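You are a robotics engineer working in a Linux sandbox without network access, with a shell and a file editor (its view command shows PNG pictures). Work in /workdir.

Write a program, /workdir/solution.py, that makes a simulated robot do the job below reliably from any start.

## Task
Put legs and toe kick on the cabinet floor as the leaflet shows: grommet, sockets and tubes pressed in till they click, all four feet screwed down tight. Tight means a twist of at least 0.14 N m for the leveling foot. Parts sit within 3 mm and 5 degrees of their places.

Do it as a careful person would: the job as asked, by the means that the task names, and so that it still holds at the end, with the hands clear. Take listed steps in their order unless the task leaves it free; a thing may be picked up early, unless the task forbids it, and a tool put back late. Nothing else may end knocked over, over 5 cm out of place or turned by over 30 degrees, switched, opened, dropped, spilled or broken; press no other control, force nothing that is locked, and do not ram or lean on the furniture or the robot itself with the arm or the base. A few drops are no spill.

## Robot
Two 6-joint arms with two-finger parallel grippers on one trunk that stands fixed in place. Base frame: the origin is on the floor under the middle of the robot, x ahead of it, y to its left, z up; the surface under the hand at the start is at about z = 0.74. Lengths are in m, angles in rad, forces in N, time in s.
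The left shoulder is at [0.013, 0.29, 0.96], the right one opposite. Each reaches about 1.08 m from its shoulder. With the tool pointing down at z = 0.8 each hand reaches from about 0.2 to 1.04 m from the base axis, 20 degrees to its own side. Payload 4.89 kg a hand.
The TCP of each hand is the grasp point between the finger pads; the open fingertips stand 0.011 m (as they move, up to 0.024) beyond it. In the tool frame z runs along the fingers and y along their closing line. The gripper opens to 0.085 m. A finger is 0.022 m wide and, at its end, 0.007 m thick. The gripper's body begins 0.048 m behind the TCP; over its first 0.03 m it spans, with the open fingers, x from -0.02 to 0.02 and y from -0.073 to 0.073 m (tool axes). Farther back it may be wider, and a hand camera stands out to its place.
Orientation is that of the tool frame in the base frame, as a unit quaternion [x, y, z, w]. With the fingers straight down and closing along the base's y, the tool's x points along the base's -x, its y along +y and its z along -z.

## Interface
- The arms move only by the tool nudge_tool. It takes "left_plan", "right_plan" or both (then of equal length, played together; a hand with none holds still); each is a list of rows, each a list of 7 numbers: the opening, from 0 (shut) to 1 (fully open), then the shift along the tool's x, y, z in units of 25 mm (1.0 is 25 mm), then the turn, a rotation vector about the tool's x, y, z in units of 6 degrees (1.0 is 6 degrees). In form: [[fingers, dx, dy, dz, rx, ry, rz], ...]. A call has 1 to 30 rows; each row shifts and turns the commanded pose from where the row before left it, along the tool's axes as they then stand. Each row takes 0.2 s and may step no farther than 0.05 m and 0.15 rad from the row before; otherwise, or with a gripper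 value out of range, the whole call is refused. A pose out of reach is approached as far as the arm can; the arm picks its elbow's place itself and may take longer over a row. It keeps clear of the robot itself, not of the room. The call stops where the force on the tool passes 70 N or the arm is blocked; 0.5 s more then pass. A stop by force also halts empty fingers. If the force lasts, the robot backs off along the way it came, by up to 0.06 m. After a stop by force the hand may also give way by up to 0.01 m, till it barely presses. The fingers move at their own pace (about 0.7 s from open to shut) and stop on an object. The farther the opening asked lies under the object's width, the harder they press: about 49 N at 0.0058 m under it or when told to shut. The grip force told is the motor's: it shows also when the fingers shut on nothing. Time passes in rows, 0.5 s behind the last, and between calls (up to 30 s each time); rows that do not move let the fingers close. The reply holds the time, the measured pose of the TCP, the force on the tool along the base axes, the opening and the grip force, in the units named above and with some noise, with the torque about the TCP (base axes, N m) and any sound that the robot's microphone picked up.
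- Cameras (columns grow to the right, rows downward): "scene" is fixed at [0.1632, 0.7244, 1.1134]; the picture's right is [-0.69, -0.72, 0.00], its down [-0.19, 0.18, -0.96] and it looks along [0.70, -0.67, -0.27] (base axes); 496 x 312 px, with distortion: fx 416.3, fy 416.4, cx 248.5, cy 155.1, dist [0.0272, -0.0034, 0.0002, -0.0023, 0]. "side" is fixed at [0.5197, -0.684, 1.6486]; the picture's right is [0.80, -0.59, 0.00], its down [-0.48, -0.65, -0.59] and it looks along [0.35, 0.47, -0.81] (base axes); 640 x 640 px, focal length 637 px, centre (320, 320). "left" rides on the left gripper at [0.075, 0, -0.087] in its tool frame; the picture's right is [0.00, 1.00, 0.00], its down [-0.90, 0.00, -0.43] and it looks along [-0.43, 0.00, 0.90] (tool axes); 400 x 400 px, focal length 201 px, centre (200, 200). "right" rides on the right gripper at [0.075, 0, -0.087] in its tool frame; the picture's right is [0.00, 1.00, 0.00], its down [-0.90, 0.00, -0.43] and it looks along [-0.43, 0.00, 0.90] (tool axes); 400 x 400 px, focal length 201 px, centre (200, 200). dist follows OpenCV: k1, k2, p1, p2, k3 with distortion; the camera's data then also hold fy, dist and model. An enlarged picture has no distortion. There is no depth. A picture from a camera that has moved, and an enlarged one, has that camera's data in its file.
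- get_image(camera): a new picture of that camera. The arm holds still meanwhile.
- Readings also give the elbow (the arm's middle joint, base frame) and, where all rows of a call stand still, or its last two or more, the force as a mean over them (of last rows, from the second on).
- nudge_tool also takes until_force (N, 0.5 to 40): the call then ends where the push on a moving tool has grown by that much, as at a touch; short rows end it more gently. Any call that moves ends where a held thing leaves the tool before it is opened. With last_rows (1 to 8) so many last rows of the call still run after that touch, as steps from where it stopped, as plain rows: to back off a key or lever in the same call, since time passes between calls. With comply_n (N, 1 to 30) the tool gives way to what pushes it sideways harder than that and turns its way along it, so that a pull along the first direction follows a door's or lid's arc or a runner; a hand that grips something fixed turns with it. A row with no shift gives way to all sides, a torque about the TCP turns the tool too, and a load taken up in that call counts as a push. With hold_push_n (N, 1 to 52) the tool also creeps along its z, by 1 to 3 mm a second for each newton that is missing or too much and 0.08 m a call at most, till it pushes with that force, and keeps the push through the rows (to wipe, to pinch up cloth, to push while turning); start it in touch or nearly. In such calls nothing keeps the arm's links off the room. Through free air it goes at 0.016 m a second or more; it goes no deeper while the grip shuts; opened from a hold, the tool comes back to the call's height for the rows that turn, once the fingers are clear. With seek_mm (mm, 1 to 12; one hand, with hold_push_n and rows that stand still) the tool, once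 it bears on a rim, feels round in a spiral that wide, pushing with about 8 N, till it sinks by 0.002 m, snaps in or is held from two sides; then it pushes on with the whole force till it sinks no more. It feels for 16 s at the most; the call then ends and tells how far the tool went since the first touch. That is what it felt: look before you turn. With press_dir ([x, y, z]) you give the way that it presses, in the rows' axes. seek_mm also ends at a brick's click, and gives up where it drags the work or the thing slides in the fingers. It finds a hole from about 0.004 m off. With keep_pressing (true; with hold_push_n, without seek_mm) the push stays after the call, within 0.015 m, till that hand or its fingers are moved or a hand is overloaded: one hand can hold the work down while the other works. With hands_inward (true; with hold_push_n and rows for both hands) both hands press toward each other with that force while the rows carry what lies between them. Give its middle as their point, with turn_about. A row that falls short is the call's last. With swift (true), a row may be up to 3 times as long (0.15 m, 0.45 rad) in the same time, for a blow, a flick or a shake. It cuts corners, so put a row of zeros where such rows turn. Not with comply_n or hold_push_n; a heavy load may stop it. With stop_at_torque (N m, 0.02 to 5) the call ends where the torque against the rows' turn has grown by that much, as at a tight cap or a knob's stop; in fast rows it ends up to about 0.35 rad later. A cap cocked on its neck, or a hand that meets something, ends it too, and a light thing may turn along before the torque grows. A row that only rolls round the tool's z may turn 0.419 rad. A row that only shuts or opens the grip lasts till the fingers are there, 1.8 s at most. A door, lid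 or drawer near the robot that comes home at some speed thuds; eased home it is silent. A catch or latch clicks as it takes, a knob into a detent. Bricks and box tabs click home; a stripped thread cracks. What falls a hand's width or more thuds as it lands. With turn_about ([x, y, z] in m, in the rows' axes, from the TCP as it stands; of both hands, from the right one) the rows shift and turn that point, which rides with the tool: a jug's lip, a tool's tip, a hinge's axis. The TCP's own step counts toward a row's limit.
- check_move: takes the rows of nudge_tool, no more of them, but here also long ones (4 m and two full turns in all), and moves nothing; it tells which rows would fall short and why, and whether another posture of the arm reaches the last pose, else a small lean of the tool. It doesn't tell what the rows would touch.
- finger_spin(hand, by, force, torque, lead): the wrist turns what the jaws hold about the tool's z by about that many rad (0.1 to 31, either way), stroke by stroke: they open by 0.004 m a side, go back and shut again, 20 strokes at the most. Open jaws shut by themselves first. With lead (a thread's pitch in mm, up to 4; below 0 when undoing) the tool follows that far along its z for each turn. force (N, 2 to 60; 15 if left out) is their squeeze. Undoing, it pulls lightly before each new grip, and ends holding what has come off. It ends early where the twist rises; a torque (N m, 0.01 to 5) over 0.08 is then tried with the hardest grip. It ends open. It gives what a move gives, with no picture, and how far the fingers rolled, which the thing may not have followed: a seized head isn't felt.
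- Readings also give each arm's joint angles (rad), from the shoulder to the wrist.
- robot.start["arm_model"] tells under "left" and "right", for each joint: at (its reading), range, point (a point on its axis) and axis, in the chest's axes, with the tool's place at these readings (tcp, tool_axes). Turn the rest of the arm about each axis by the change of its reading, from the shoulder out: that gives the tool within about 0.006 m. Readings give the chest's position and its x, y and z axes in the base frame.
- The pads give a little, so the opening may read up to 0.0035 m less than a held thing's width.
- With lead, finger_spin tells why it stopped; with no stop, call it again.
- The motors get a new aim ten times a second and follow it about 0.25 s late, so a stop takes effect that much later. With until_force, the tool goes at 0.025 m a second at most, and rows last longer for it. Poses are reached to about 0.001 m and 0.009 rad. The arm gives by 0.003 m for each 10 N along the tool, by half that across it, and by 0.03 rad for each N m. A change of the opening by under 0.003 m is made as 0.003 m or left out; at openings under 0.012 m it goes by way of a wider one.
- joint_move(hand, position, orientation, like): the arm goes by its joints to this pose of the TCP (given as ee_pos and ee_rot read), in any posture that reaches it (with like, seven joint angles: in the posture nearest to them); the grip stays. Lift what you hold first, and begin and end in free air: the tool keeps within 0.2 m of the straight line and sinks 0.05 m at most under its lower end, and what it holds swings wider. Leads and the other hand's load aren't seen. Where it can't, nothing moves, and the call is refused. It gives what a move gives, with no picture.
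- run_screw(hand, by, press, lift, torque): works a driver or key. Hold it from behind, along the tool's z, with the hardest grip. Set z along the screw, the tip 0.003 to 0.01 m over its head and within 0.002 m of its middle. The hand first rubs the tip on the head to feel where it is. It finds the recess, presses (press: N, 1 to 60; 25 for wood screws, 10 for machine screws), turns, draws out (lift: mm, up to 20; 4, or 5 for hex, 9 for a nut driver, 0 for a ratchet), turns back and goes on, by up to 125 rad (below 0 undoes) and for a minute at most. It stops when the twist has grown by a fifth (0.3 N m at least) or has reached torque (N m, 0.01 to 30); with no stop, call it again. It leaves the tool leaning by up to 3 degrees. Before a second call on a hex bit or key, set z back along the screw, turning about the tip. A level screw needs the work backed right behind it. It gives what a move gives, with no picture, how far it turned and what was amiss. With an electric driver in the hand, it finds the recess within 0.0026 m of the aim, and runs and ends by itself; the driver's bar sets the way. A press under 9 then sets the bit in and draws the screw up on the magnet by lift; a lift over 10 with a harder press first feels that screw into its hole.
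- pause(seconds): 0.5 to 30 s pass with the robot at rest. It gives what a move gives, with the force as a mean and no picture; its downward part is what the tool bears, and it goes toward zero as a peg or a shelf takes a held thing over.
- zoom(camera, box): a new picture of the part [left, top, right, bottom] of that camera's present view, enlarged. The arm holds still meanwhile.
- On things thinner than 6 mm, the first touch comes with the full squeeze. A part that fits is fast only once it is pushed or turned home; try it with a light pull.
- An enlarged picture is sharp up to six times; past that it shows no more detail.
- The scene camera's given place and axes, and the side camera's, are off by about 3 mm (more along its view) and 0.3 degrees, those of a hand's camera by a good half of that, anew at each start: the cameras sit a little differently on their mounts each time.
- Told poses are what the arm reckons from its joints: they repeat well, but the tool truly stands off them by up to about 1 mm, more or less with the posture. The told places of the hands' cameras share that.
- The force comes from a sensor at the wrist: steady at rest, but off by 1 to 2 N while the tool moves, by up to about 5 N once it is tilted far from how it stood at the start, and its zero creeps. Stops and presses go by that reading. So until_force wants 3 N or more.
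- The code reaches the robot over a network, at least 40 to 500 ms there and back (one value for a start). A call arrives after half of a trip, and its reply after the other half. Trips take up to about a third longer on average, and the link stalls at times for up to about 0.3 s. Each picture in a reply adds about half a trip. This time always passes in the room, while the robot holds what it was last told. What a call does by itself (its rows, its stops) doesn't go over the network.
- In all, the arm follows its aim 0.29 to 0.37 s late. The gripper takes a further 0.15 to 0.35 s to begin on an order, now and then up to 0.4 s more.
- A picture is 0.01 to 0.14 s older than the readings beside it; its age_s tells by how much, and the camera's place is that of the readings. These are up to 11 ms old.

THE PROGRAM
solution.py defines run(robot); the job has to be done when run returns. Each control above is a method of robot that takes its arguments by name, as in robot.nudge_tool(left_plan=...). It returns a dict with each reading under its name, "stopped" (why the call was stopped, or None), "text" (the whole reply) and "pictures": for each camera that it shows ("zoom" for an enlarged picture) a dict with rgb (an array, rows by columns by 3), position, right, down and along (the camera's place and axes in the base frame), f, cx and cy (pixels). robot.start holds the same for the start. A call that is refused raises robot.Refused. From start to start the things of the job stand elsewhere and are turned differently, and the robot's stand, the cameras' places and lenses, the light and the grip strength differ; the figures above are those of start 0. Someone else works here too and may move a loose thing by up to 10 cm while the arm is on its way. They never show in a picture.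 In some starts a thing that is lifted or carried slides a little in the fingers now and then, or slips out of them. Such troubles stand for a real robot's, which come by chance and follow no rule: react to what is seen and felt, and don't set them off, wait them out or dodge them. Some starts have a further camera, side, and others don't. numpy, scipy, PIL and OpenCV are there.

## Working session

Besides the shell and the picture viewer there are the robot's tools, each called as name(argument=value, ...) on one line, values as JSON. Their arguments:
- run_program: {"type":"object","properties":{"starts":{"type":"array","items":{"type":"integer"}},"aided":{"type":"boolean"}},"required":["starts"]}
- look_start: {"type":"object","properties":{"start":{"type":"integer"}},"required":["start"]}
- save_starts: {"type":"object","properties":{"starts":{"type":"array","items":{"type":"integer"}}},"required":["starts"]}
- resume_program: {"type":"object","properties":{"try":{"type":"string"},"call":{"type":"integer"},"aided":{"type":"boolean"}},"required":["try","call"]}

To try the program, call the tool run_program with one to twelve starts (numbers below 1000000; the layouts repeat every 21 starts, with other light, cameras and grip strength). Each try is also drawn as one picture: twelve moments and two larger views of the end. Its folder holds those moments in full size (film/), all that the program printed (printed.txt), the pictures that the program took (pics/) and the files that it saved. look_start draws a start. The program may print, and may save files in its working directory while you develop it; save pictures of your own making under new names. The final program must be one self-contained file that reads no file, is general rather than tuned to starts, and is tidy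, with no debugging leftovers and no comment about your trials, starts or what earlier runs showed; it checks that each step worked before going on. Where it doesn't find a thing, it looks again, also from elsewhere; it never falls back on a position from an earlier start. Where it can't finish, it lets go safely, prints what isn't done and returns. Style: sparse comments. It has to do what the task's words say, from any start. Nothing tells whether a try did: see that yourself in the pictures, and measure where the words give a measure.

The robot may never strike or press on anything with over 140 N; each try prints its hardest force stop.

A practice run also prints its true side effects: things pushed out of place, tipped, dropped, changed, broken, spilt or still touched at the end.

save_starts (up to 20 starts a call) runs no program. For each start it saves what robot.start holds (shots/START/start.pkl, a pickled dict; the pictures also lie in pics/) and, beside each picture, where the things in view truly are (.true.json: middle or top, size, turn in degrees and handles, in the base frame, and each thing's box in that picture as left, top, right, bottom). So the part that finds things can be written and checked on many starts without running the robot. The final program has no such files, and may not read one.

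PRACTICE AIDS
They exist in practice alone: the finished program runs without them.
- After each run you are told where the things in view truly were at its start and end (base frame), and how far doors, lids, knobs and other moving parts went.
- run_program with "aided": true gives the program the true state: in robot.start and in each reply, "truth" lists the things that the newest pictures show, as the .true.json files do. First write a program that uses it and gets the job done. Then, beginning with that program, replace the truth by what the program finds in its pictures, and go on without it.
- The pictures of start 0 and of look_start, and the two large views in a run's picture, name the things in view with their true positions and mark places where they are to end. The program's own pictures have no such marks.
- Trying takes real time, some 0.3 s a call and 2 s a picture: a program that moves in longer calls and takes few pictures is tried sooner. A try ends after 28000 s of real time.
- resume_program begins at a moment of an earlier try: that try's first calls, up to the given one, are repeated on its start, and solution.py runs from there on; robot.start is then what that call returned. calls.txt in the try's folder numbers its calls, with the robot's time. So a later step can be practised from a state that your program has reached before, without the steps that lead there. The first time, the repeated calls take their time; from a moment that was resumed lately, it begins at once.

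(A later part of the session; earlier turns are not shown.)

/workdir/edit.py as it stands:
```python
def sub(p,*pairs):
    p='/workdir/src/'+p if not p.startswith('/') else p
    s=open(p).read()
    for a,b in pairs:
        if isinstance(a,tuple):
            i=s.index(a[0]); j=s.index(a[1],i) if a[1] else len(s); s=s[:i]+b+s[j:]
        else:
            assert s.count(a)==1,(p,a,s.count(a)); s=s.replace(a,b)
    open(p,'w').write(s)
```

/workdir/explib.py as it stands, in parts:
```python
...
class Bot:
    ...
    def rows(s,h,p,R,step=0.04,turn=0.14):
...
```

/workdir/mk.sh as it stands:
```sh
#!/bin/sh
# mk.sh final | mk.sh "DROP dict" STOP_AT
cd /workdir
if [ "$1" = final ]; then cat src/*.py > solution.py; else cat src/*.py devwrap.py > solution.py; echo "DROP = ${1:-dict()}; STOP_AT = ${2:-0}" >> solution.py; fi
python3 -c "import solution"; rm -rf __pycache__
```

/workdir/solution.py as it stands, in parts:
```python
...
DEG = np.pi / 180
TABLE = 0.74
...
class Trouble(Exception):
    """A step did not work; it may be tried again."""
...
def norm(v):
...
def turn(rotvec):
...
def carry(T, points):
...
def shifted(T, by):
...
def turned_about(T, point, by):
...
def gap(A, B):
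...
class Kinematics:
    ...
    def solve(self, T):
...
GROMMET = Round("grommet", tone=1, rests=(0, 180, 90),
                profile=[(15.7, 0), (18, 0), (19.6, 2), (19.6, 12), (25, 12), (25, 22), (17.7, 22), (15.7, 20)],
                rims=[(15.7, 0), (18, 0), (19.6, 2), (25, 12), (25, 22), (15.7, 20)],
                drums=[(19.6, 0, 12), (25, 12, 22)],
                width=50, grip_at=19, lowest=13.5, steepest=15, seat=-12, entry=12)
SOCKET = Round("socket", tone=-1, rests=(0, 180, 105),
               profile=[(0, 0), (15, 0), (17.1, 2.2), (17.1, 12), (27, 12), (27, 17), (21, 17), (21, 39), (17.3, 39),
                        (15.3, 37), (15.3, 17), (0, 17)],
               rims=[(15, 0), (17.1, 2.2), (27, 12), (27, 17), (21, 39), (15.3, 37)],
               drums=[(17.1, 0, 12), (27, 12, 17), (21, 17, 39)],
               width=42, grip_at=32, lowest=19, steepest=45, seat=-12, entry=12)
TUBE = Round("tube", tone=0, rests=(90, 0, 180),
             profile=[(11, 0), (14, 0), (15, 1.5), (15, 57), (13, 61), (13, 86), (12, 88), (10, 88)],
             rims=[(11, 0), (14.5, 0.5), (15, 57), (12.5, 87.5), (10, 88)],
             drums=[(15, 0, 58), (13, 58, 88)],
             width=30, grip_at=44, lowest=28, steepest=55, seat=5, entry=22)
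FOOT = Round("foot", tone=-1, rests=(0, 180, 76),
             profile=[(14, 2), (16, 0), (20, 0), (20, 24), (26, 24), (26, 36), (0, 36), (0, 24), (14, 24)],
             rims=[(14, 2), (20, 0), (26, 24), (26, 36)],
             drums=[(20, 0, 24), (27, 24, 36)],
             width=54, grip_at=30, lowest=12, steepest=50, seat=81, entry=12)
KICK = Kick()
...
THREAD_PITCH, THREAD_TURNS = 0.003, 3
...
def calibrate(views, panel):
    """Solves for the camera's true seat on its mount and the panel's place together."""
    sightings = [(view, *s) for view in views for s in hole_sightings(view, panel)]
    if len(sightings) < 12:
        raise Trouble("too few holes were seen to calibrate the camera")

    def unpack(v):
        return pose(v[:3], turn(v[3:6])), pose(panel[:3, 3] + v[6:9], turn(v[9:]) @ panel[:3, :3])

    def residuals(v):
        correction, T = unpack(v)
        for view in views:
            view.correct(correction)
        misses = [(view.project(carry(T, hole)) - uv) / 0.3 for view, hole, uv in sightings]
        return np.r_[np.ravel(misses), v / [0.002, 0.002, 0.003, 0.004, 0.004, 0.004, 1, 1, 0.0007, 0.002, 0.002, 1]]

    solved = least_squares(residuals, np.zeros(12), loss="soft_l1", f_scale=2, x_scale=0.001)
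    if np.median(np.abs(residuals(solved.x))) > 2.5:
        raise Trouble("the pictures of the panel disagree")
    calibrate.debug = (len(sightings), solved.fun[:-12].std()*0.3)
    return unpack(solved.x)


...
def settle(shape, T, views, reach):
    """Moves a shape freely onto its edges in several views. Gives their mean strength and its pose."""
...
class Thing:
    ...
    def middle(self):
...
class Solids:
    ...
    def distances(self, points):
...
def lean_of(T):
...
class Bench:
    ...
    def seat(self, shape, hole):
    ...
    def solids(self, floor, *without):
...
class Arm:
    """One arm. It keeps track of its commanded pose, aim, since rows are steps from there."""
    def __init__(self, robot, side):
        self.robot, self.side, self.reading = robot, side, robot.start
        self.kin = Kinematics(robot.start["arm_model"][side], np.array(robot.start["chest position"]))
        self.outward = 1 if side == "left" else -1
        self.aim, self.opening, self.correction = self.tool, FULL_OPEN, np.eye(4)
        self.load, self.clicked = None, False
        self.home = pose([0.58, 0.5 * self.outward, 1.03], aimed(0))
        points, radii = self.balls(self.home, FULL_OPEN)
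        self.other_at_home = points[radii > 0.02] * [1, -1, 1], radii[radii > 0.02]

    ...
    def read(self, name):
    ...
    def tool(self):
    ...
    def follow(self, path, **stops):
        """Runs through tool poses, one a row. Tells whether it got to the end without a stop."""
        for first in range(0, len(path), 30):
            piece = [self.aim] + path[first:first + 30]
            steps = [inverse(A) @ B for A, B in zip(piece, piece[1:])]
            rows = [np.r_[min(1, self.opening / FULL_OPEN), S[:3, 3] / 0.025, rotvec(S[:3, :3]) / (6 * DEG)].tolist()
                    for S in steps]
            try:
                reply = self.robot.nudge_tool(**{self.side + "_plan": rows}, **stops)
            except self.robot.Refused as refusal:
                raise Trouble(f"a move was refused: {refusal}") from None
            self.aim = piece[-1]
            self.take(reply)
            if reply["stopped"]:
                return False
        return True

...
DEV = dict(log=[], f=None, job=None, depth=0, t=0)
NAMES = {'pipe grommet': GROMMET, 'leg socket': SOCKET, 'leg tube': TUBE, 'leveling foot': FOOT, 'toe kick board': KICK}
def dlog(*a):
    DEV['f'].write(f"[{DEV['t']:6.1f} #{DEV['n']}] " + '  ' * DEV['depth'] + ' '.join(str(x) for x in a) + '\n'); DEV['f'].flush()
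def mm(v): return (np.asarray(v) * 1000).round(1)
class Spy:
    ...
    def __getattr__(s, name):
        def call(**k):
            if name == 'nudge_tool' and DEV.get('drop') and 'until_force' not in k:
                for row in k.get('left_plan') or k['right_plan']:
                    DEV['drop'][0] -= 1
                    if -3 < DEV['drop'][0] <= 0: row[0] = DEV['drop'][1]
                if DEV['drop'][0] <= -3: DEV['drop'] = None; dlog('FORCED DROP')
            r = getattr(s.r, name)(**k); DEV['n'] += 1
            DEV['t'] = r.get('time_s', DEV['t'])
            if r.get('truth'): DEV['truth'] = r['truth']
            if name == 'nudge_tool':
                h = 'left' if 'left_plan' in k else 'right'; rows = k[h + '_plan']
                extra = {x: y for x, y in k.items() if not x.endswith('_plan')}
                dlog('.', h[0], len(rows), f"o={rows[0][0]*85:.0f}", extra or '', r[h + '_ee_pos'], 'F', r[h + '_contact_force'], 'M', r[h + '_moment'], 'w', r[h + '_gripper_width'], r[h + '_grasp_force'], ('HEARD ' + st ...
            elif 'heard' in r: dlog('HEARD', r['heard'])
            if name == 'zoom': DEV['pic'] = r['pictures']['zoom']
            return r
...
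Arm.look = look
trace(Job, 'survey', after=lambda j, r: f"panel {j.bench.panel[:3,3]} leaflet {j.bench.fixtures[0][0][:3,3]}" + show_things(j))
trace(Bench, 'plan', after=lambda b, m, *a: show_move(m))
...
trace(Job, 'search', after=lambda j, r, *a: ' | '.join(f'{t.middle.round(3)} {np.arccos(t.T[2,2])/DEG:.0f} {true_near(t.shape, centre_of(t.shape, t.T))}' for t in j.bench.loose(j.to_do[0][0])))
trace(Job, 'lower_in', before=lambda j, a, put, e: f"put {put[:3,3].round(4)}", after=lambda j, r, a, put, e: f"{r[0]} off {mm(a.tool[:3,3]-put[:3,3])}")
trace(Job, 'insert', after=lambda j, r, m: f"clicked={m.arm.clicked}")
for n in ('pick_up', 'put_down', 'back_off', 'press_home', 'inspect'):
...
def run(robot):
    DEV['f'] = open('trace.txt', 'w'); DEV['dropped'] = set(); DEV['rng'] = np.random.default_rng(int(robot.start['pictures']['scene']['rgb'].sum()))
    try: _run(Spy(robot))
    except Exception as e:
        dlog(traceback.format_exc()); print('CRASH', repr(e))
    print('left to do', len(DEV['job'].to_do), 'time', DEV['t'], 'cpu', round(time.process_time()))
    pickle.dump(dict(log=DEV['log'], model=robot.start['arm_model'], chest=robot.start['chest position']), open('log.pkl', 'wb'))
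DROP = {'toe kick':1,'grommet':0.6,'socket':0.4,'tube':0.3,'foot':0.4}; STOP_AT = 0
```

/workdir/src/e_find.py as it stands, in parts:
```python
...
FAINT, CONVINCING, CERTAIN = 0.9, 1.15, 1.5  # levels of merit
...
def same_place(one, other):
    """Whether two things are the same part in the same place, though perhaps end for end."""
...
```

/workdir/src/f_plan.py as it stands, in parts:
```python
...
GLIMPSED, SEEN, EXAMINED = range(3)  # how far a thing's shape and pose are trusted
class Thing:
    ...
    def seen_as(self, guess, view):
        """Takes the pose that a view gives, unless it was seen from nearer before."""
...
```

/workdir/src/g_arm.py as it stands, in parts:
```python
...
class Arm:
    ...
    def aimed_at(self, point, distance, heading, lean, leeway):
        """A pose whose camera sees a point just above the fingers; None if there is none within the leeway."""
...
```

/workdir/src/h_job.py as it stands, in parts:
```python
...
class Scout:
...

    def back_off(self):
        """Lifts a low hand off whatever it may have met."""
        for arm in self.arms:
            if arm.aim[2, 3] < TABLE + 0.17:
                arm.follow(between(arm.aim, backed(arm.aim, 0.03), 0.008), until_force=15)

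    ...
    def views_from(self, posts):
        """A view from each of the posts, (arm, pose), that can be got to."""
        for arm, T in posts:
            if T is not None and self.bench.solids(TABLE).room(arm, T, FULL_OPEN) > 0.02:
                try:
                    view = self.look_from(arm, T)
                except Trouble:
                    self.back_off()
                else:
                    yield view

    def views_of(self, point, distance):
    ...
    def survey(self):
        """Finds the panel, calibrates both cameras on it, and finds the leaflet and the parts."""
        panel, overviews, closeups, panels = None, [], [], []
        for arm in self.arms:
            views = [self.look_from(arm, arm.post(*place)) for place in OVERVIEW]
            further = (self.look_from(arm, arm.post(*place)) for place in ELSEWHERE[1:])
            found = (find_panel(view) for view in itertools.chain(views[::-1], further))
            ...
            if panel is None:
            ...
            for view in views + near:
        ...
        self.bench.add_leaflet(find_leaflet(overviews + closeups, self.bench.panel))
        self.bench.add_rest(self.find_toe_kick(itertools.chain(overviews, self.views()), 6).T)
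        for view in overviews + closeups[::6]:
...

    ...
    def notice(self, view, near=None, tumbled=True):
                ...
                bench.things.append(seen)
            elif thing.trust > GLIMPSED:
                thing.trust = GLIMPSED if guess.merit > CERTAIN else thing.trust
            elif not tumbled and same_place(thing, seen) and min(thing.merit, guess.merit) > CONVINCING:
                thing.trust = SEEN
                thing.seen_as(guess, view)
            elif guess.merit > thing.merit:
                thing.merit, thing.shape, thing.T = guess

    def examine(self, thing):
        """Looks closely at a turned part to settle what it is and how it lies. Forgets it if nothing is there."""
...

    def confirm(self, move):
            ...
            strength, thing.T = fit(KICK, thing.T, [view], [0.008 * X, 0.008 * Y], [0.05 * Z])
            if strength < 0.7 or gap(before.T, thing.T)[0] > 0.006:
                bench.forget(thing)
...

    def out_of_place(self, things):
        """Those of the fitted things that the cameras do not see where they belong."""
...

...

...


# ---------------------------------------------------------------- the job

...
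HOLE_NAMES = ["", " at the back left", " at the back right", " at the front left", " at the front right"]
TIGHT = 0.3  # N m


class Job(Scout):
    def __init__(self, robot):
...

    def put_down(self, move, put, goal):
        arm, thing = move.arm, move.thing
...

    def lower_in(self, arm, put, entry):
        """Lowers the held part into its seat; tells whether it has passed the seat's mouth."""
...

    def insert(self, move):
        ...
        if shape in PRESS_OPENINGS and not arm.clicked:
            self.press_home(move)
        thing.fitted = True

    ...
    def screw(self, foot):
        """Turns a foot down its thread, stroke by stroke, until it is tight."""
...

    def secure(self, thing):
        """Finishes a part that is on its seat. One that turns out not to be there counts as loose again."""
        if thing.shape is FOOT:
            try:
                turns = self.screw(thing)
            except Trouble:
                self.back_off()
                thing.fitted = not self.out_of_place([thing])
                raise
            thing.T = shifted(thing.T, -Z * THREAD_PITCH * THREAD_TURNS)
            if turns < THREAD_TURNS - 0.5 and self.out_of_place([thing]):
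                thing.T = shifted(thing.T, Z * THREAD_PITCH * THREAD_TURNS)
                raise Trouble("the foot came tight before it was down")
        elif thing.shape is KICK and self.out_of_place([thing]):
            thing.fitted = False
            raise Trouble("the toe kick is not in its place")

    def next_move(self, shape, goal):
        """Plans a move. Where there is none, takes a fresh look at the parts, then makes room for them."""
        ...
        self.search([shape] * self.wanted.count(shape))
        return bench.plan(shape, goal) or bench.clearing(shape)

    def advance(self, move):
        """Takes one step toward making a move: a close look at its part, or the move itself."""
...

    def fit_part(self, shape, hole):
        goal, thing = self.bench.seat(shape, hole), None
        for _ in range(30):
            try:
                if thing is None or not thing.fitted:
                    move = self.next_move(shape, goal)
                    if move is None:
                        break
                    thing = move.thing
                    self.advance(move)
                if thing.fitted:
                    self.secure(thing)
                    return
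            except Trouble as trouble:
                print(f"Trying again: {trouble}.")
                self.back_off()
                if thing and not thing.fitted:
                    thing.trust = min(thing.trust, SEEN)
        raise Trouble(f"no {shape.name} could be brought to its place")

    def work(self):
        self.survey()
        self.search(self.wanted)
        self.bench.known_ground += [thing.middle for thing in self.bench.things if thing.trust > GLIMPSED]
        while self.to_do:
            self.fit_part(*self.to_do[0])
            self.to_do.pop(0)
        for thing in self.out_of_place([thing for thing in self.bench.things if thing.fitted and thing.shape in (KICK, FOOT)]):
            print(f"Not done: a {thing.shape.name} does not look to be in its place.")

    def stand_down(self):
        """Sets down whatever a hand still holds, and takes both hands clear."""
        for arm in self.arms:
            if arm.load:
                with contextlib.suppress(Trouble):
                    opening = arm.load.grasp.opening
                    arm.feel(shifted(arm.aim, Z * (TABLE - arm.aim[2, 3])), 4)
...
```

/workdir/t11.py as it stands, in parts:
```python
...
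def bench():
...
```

```bash
cd /workdir && python3 - <<'E'
from edit import sub
sub('h_job.py',
 (("            elif thing.trust > GLIMPSED:\n                thing.trust = GLIMPSED if","    def examine("),'''            elif not tumbled and same_place(thing, seen) and min(thing.merit, guess.merit) > CONVINCING:
                thing.trust = SEEN
                thing.seen_as(guess, view)
            elif guess.merit > (thing.merit if thing.trust == GLIMPSED else CERTAIN):
                (thing.merit, thing.shape, thing.T), thing.trust = guess, GLIMPSED

'''),
 ("gap(before.T, thing.T)[0] > 0.006","gap(before.T, thing.T)[0] > 0.01"),
 (("    def out_of_place(","# ---------------------------------------------------------------- the job"),'''    def offsets(self, things):
        """How far each of these fitted things is seen from where it should be; endless if it is missing or askew."""
        centre = self.bench.panel[:3, 3] + 0.05 * Z
        views = list(self.views_from((arm, arm.aimed_at(centre, 0.32, *angles, 0.1))
                                     for arm in self.arms for angles in ((0, 25), (80, 0))))
        for thing in things:
            strength, T = settle(thing.shape, thing.T, views, [0.003, 0.003, 0.003, 0.02, 0.02, 0.02])
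            there = strength > 0.5 and T[2, 2] > np.cos(0.1 if thing.shape is KICK else 0.2)
            yield carry(T, thing.shape.middle) - thing.middle if there else np.full(3, np.inf)


'''),
 ("TIGHT = 0.3  # N m\n","TIGHT = 0.3  # N m\nSCREWED_DOWN = -Z * THREAD_PITCH * THREAD_TURNS\nIN_PLACE = 0.0045  # what the task allows, and what the cameras may be off\n"),
 (("    def secure(","    def next_move("),'''    def secure(self, thing):
        """Finishes a part that is on its seat. One that turns out not to be there counts as loose again."""
        if thing.shape is FOOT:
            try:
                if self.screw(thing) < THREAD_TURNS - 0.5 and norm(next(self.offsets([thing])) - SCREWED_DOWN) > 0.003:
                    raise Trouble("the foot came tight before it was down")
            except Trouble:
                self.back_off()
                offset = next(self.offsets([thing]))
                thing.fitted = norm(offset[:2]) < IN_PLACE and offset[2] < IN_PLACE
                raise
            thing.T = shifted(thing.T, SCREWED_DOWN)
        elif thing.shape is KICK and norm(next(self.offsets([thing]))) > IN_PLACE:
            thing.fitted = False
            raise Trouble("the toe kick is not in its place")

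'''),
 ('''        except Trouble:
            thing.failed.append(move)
            thing.trust = SEEN
            raise
''',''),
 (("    def fit_part(","    def stand_down("),'''    def fit_part(self, shape, hole):
        goal, move, troubles = self.bench.seat(shape, hole), None, 0
        for _ in range(30):
            try:
                if not (move and move.thing.fitted):
                    move = self.next_move(shape, goal)
                    if move is None:
                        break
                    self.advance(move)
                if move.thing.fitted:
                    self.secure(move.thing)
                    return
            except Trouble as trouble:
                troubles += 1
                if troubles == 8 or any(arm.load for arm in self.arms):
                    raise
                print(f"Trying again: {trouble}.")
                self.back_off()
                if move:
                    move.thing.failed.append(move)
                    move.thing.trust = min(move.thing.trust, SEEN)
        raise Trouble(f"no {shape.name} could be brought to its place")

    def work(self):
        self.survey()
        self.search(self.wanted)
        self.bench.known_ground += [thing.middle for thing in self.bench.things if thing.trust > GLIMPSED]
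        while self.to_do:
            self.fit_part(*self.to_do[0])
            self.to_do.pop(0)
        on_top = [thing for thing in self.bench.things if thing.fitted and thing.shape in (KICK, FOOT)]
        for thing, offset in zip(on_top, self.offsets(on_top)):
            if norm(offset) > IN_PLACE:
                print(f"Not done: a {thing.shape.name} is not seen in its place.")

'''))
E
cat > devwrap.py <<'E'

# ======== development wrapper ========
import pickle, traceback, time
np.set_printoptions(precision=4, suppress=True, linewidth=200)
DEV = dict(log=[], f=None, job=None, depth=0, t=0)
NAMES = {'pipe grommet': GROMMET, 'leg socket': SOCKET, 'leg tube': TUBE, 'leveling foot': FOOT, 'toe kick board': KICK}
def dlog(*a):
    DEV['f'].write(f"[{DEV['t']:6.1f} #{DEV['n']}] " + '  ' * DEV['depth'] + ' '.join(str(x) for x in a) + '\n'); DEV['f'].flush()
def mm(v): return (np.asarray(v) * 1000).round(1)
class Spy:
    def __init__(s, r): s.r = r; s.start = r.start; s.Refused = r.Refused; DEV['n'] = 0
    def __getattr__(s, name):
        def call(**k):
            cut = False
            if name == 'nudge_tool' and DEV.get('drop') and 'until_force' not in k:
                key = 'left_plan' if 'left_plan' in k else 'right_plan'; rows = k[key]
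                if DEV['drop'][0] < len(rows):
                    j = max(0, DEV['drop'][0]); rows = [list(r) for r in rows[:j + 2]]
                    for row in rows[j:]: row[0] = DEV['drop'][1]
                    k[key] = (rows[:27] + [[DEV['drop'][1], 0, 0, 0, 0, 0, 0]] * 2 + [[0] * 7]); DEV['drop'] = None; cut = True; dlog('FORCED DROP')
                else: DEV['drop'][0] -= len(rows)
            r = getattr(s.r, name)(**k); DEV['n'] += 1
            if cut: r['stopped'] = 'forced drop'
            DEV['t'] = r.get('time_s', DEV['t'])
            if r.get('truth'): DEV['truth'] = r['truth']
            if name == 'nudge_tool':
                h = 'left' if 'left_plan' in k else 'right'; rows = k[h + '_plan']
                extra = {x: y for x, y in k.items() if not x.endswith('_plan')}
                dlog('.', h[0], len(rows), f"o={rows[0][0]*85:.0f}", extra or '', r[h + '_ee_pos'], 'F', r[h + '_contact_force'], 'M', r[h + '_moment'], 'w', r[h + '_gripper_width'], r[h + '_grasp_force'], ('HEARD ' + str(r['heard'])) if 'heard' in r else '', (r['stopped'] or '')[:110])
            elif 'heard' in r: dlog('HEARD', r['heard'])
            if name == 'zoom': DEV['pic'] = r['pictures']['zoom']
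            return r
        return call
def true_near(shape, p):
    T = [t for t in DEV.get('truth') or [] if t['name'] in NAMES]
    if not T: return ''
    t = min(T, key=lambda t: norm(np.array(t['centre']) - p) + 0.03 * (NAMES[t['name']] is not shape))
    return f"TRUE {'' if NAMES[t['name']] is shape else 'OTHER ' + t['name']} d={mm(np.array(t['centre']) - p)} yaw={t['yaw']} tilt={t['tilt']}"
def centre_of(shape, T): return carry(T, [0, 0.026, 0.0375] if shape is KICK else shape.middle)
def show(t): return f"{t.shape.name} {t.middle.round(4)} est {np.arccos(np.clip(t.T[2,2],-1,1))/DEG:.0f} m{t.merit:.2f} tr{t.trust} {true_near(t.shape, centre_of(t.shape, t.T))}"
def trace(cls, name, before=None, after=None):
    f = getattr(cls, name)
    def g(self, *a, **k):
        dlog(name.upper(), before(self, *a) if before else ''); DEV['depth'] += 1
        try: r = f(self, *a, **k)
        except Exception as e:
            dlog('!!', type(e).__name__, e); raise
        finally: DEV['depth'] -= 1
        if after: dlog('=', name, after(self, r, *a))
        return r
    setattr(cls, name, g)
def show_things(job): return '\n' + '\n'.join(f"      {show(t)}" for t in job.bench.things if not t.fitted)
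def show_move(m): return 'None' if m is None else f"{m.arm.side} {m.thing.shape.name} at {m.thing.middle.round(3)} tr{m.thing.trust} cost {m.cost:.1f} lean {lean_of(m.pick)/DEG:.0f}>{lean_of(m.put)/DEG:.0f} open {m.grasp.opening} gc {m.grasp.cost} to {m.goal[:3,3].round(4)} final={m.final}"
_look = Arm.look
def look(self):
    v = _look(self); dlog('LOOK', len(DEV['log'])); B = DEV['job'].bench
    p = dict(DEV['pic']); p['rgb'] = cv2.imencode('.png', p['rgb'])[1]
    DEV['log'].append(dict(cam=self.side, pic=p, read={k: x for k, x in self.reading.items() if k not in ('pictures', 'text', 'truth')}, truth=DEV.get('truth'), C=self.correction, n=DEV['n'],
                           load=None, panel=B and B.panel, fix=B and (list(B.fixtures), list(B.screens), list(B.known_ground)),
                           things=[(t.shape.name, t.T, t.fitted) for t in B.things] if B else []))
    return v
Arm.look = look
trace(Job, 'survey', after=lambda j, r: f"panel {j.bench.panel[:3,3]} leaflet {j.bench.fixtures[0][0][:3,3]}" + show_things(j))
trace(Bench, 'plan', after=lambda b, m, *a: show_move(m))
trace(Bench, 'clearing', after=lambda b, m, *a: show_move(m))
trace(Job, 'confirm', after=lambda j, r, m: f"{'ok' if r is not None else 'REPLAN'} {show(m.thing)}")
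_examine = Job.examine
def examine(self, t):
    _examine(self, t)
    if t.trust == EXAMINED and (t.shape.name, len(self.to_do), 'm') not in DEV['dropped'] and DEV['rng'].random() < DROP.get('move', 0):
        DEV['dropped'].add((t.shape.name, len(self.to_do), 'm'))
        T = shifted(t.T, turn(Z * DEV['rng'].uniform(0, 6.3)) @ X * DEV['rng'].uniform(0.015, 0.08))
        if self.bench.solids(TABLE, t).distances(carry(T, t.shape.hull)).min() > 0.01: t.T = T; dlog('FAKE MOVE')
Job.examine = examine
trace(Job, 'examine', before=lambda j, t: show(t), after=lambda j, r, t: show(t))
trace(Job, 'screw', after=lambda j, r, f: f'{r:.2f}')
_offsets = Job.offsets
def offsets(self, things):
    r = list(_offsets(self, things)); dlog('OFFSETS', *[f"{mm(o)} {true_near(t.shape, centre_of(t.shape, t.T))};" for o, t in zip(r, things)]); return iter(r)
Job.offsets = offsets
_search = Job.search
def search(self, wanted, near=None):
    n = len(DEV['log']); _search(self, wanted, near)
    if len(DEV['log']) > n: dlog('= search', len(DEV['log']) - n, 'looks', show_things(self))
Job.search = search
trace(Job, 'lower_in', before=lambda j, a, put, e: f"put {put[:3,3].round(4)}", after=lambda j, r, a, put, e: f"{r[0]} off {mm(a.tool[:3,3]-put[:3,3])}")
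_insert = Job.insert
def insert(self, move):
    if DEV['rng'].random() < DROP.get('tilt', 0):
        a = DEV['rng'].choice([-1, 1]) * DEV['rng'].uniform(3, 7); dlog(f'FAKE TILT {a:.0f}')
        put = turned_about(move.put, move.put[:3, 3], move.put[:3, 1] * a * DEG)
        if move.arm.kin.solve(shifted(put, Z * (move.thing.shape.entry + 0.025))) is not None and move.arm.kin.solve(put) is not None: move = move._replace(put=put)
    return _insert(self, move)
Job.insert = insert
_press = Arm.press
def press(self, base, most, deepest):
    if self.load and DEV['rng'].random() < DROP.get('weak', 0): most = 8; dlog('FAKE WEAK')
    return _press(self, base, most, deepest)
Arm.press = press
trace(Job, 'insert', after=lambda j, r, m: f"clicked={m.arm.clicked}")
for n in ('pick_up', 'put_down', 'back_off', 'press_home', 'stand_down'): trace(Job, n)
trace(Job, 'find_toe_kick', after=lambda j, r, *a: show(r))
_straight = Arm.straight
def straight(self, goal, step=0.02):
    if self.load and step == 0.01:
        name = self.load.thing.shape.name; key = (name, len(DEV['job'].to_do))
        if key not in DEV['dropped'] and DEV['rng'].random() < DROP.get(name, 0):
            DEV['drop'] = [int(DEV['rng'].integers(3, 22)), (self.load.grasp.width + 0.006) / 0.085]
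        DEV['dropped'].add(key)
    return _straight(self, goal, step)
Arm.straight = straight
_let_go = Arm.let_go
def let_go(self, o): DEV['drop'] = None; _let_go(self, o)
Arm.let_go = let_go
_fit_part = Job.fit_part
def fit_part(self, shape, hole):
    if len(self.to_do) <= STOP_AT: raise SystemError('stop')
    bad = DEV.setdefault('bad', [])
    if shape is not SOCKET and (hole in bad and hole or shape is KICK and (3 in bad or 4 in bad)): dlog('SKIP', shape.name, hole); return
    try: _fit_part(self, shape, hole); dlog('DONE', shape.name, hole)
    except Trouble as e:
        dlog('FAILED', shape.name, hole, e); print('FAILED', shape.name, hole, e)
        if not DROP or any(a.load for a in self.arms): raise
        bad.append(hole)
Job.fit_part = fit_part
_init = Job.__init__
def init(self, robot): DEV['job'] = self; _init(self, robot)
Job.__init__ = init
_run = run
def run(robot):
    DEV['f'] = open('trace.txt', 'w'); DEV['dropped'] = set(); DEV['rng'] = np.random.default_rng(int(robot.start['pictures']['scene']['rgb'].sum()))
    try: _run(Spy(robot))
    except Exception as e:
        dlog(traceback.format_exc()); print('CRASH', repr(e))
    print('left to do', len(DEV['job'].to_do), 'time', DEV['t'], 'cpu', round(time.process_time()))
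    pickle.dump(dict(log=DEV['log'], model=robot.start['arm_model'], chest=robot.start['chest position']), open('log.pkl', 'wb'))
E
cat > sm.py <<'E'
import sys,re,glob
for f in sorted(glob.glob(f'/workdir/runs/{sys.argv[1]}_start*/trace.txt'),key=lambda f:int(re.findall(r'start(\d+)',f)[0])):
    if len(sys.argv)>2 and re.findall(r'start(\d+)',f)[0] not in sys.argv[2:]: continue
    out=[];last=None;plan='';forced=False;lead=False
    for l in open(f):
        n=re.findall(r'#(\d+)\]',l); n=n[0] if n else ''
        if 'FORCED DROP' in l: forced=True
        if '!!' in l:
            m=l.split('!!')[1].strip()[:90]
            if m!=last:
                out.append(f'<#{n} {m.replace(" slipped out of the fingers","" if forced else " REAL").replace("Trouble ","").replace("Lost the","drop")}>'); forced=False
            last=m; continue
        if 'PLAN' in l and 'REPLAN' not in l: last=None
        if '= plan None' in l: out.append('noplan')
        elif '= clearing' in l: out.append('clear'+('None' if 'None' in l else ''))
        elif 'PUT_DOWN' in l: out.append('relay')
        elif 'REPLAN' in l: out.append('re')
        elif 'FAKE' in l: out.append('('+l.split('FAKE')[1].strip().lower().replace('tilt ','t')+')')
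        elif 'lower_in False' in l: out.append('x')
        elif 'PRESS_HOME' in l: out.append('top')
        elif 'EXAMINE' in l: lead=' tr0' in l
        elif '= examine' in l:
            d=re.findall(r'd=\[(.*?)\]',l); d=max(abs(float(x)) for x in d[0].split()) if d else 0
            est=int(re.findall(r'est (\d+)',l)[0]); tt=re.findall(r'tilt=(\d+)',l)
            if ' tr0' in l: out.append('ph' if d>15 or not tt or 'OTHER' in l else f'MISS#{n}')
            elif tt and (d>3 or 'OTHER' in l or abs(est-int(tt[0]))>6) and '(move)' not in out[-1:]: out.append(f'WRONG#{n}')
            elif lead: out.append(f'[{est}]')
        elif '= find_toe_kick' in l and out: out.append('[K'+re.findall(r'est (\d+)',l)[0]+']')
        elif 'DONE' in l or 'FAILED' in l or 'SKIP' in l:
            w=l.split('] ')[1].split(); w=[w[0],'K',''] if w[1]=='toe' else w
            out.append({'DONE':'','FAILED':'FAILED-','SKIP':'skip'}[w[0]]+w[1][0].upper()+w[2])
        elif '= screw' in l: out.append('s'+l.split()[-1][:3])
        elif 'Traceback' in l: out.append('CRASH')
    print(f.split('/')[-2][9:]+':',*out)
E
cat > fake.py <<'E'
# dry run of the start of solution.py against pyflakes-like checks
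import ast,sys,builtins
src=open('/workdir/solution.py').read(); tree=ast.parse(src)
defined=set(dir(builtins)); used=set()
for n in ast.walk(tree):
    if isinstance(n,(ast.FunctionDef,ast.ClassDef)): defined.add(n.name)
    elif isinstance(n,ast.arg): defined.add(n.arg)
    elif isinstance(n,ast.alias): defined.add((n.asname or n.name).split('.')[0])
    elif isinstance(n,ast.ExceptHandler) and n.name: defined.add(n.name)
    elif isinstance(n,ast.Name): (defined if isinstance(n.ctx,ast.Store) else used).add(n.id)
attrs={n.attr for n in ast.walk(tree) if isinstance(n,ast.Attribute) and isinstance(n.ctx,ast.Load)}
print('undefined',used-defined); print('unused',defined-used-attrs-set(dir(builtins)))
stored={n.attr for n in ast.walk(tree) if isinstance(n,ast.Attribute) and isinstance(n.ctx,ast.Store)}
print('attrs never read',stored-attrs)
own={n.attr for n in ast.walk(tree) if isinstance(n,ast.Attribute) and isinstance(n.value,ast.Name) and n.value.id in('self','arm','bench','thing','view','shape','move','job')}
print('attrs unknown',own-stored-defined)
print('long lines',[i+1 for i,l in enumerate(src.split('\n')) if len(l)>120])
E
./mk.sh final; python3 fake.py
```

```text
undefined set()
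unused {'_'}
attrs never read {'debug'}
attrs unknown {'_replace'}
long lines [198, 236, 321, 521, 769, 774, 993, 1122, 1466, 1486, 1561]
```

```bash
cd /workdir && ./mk.sh "{'toe kick':0.7,'grommet':0.5,'socket':0.35,'tube':0.3,'foot':0.4,'move':0.08,'tilt':0.25,'weak':0.12}"
```

```text
(no output)
```

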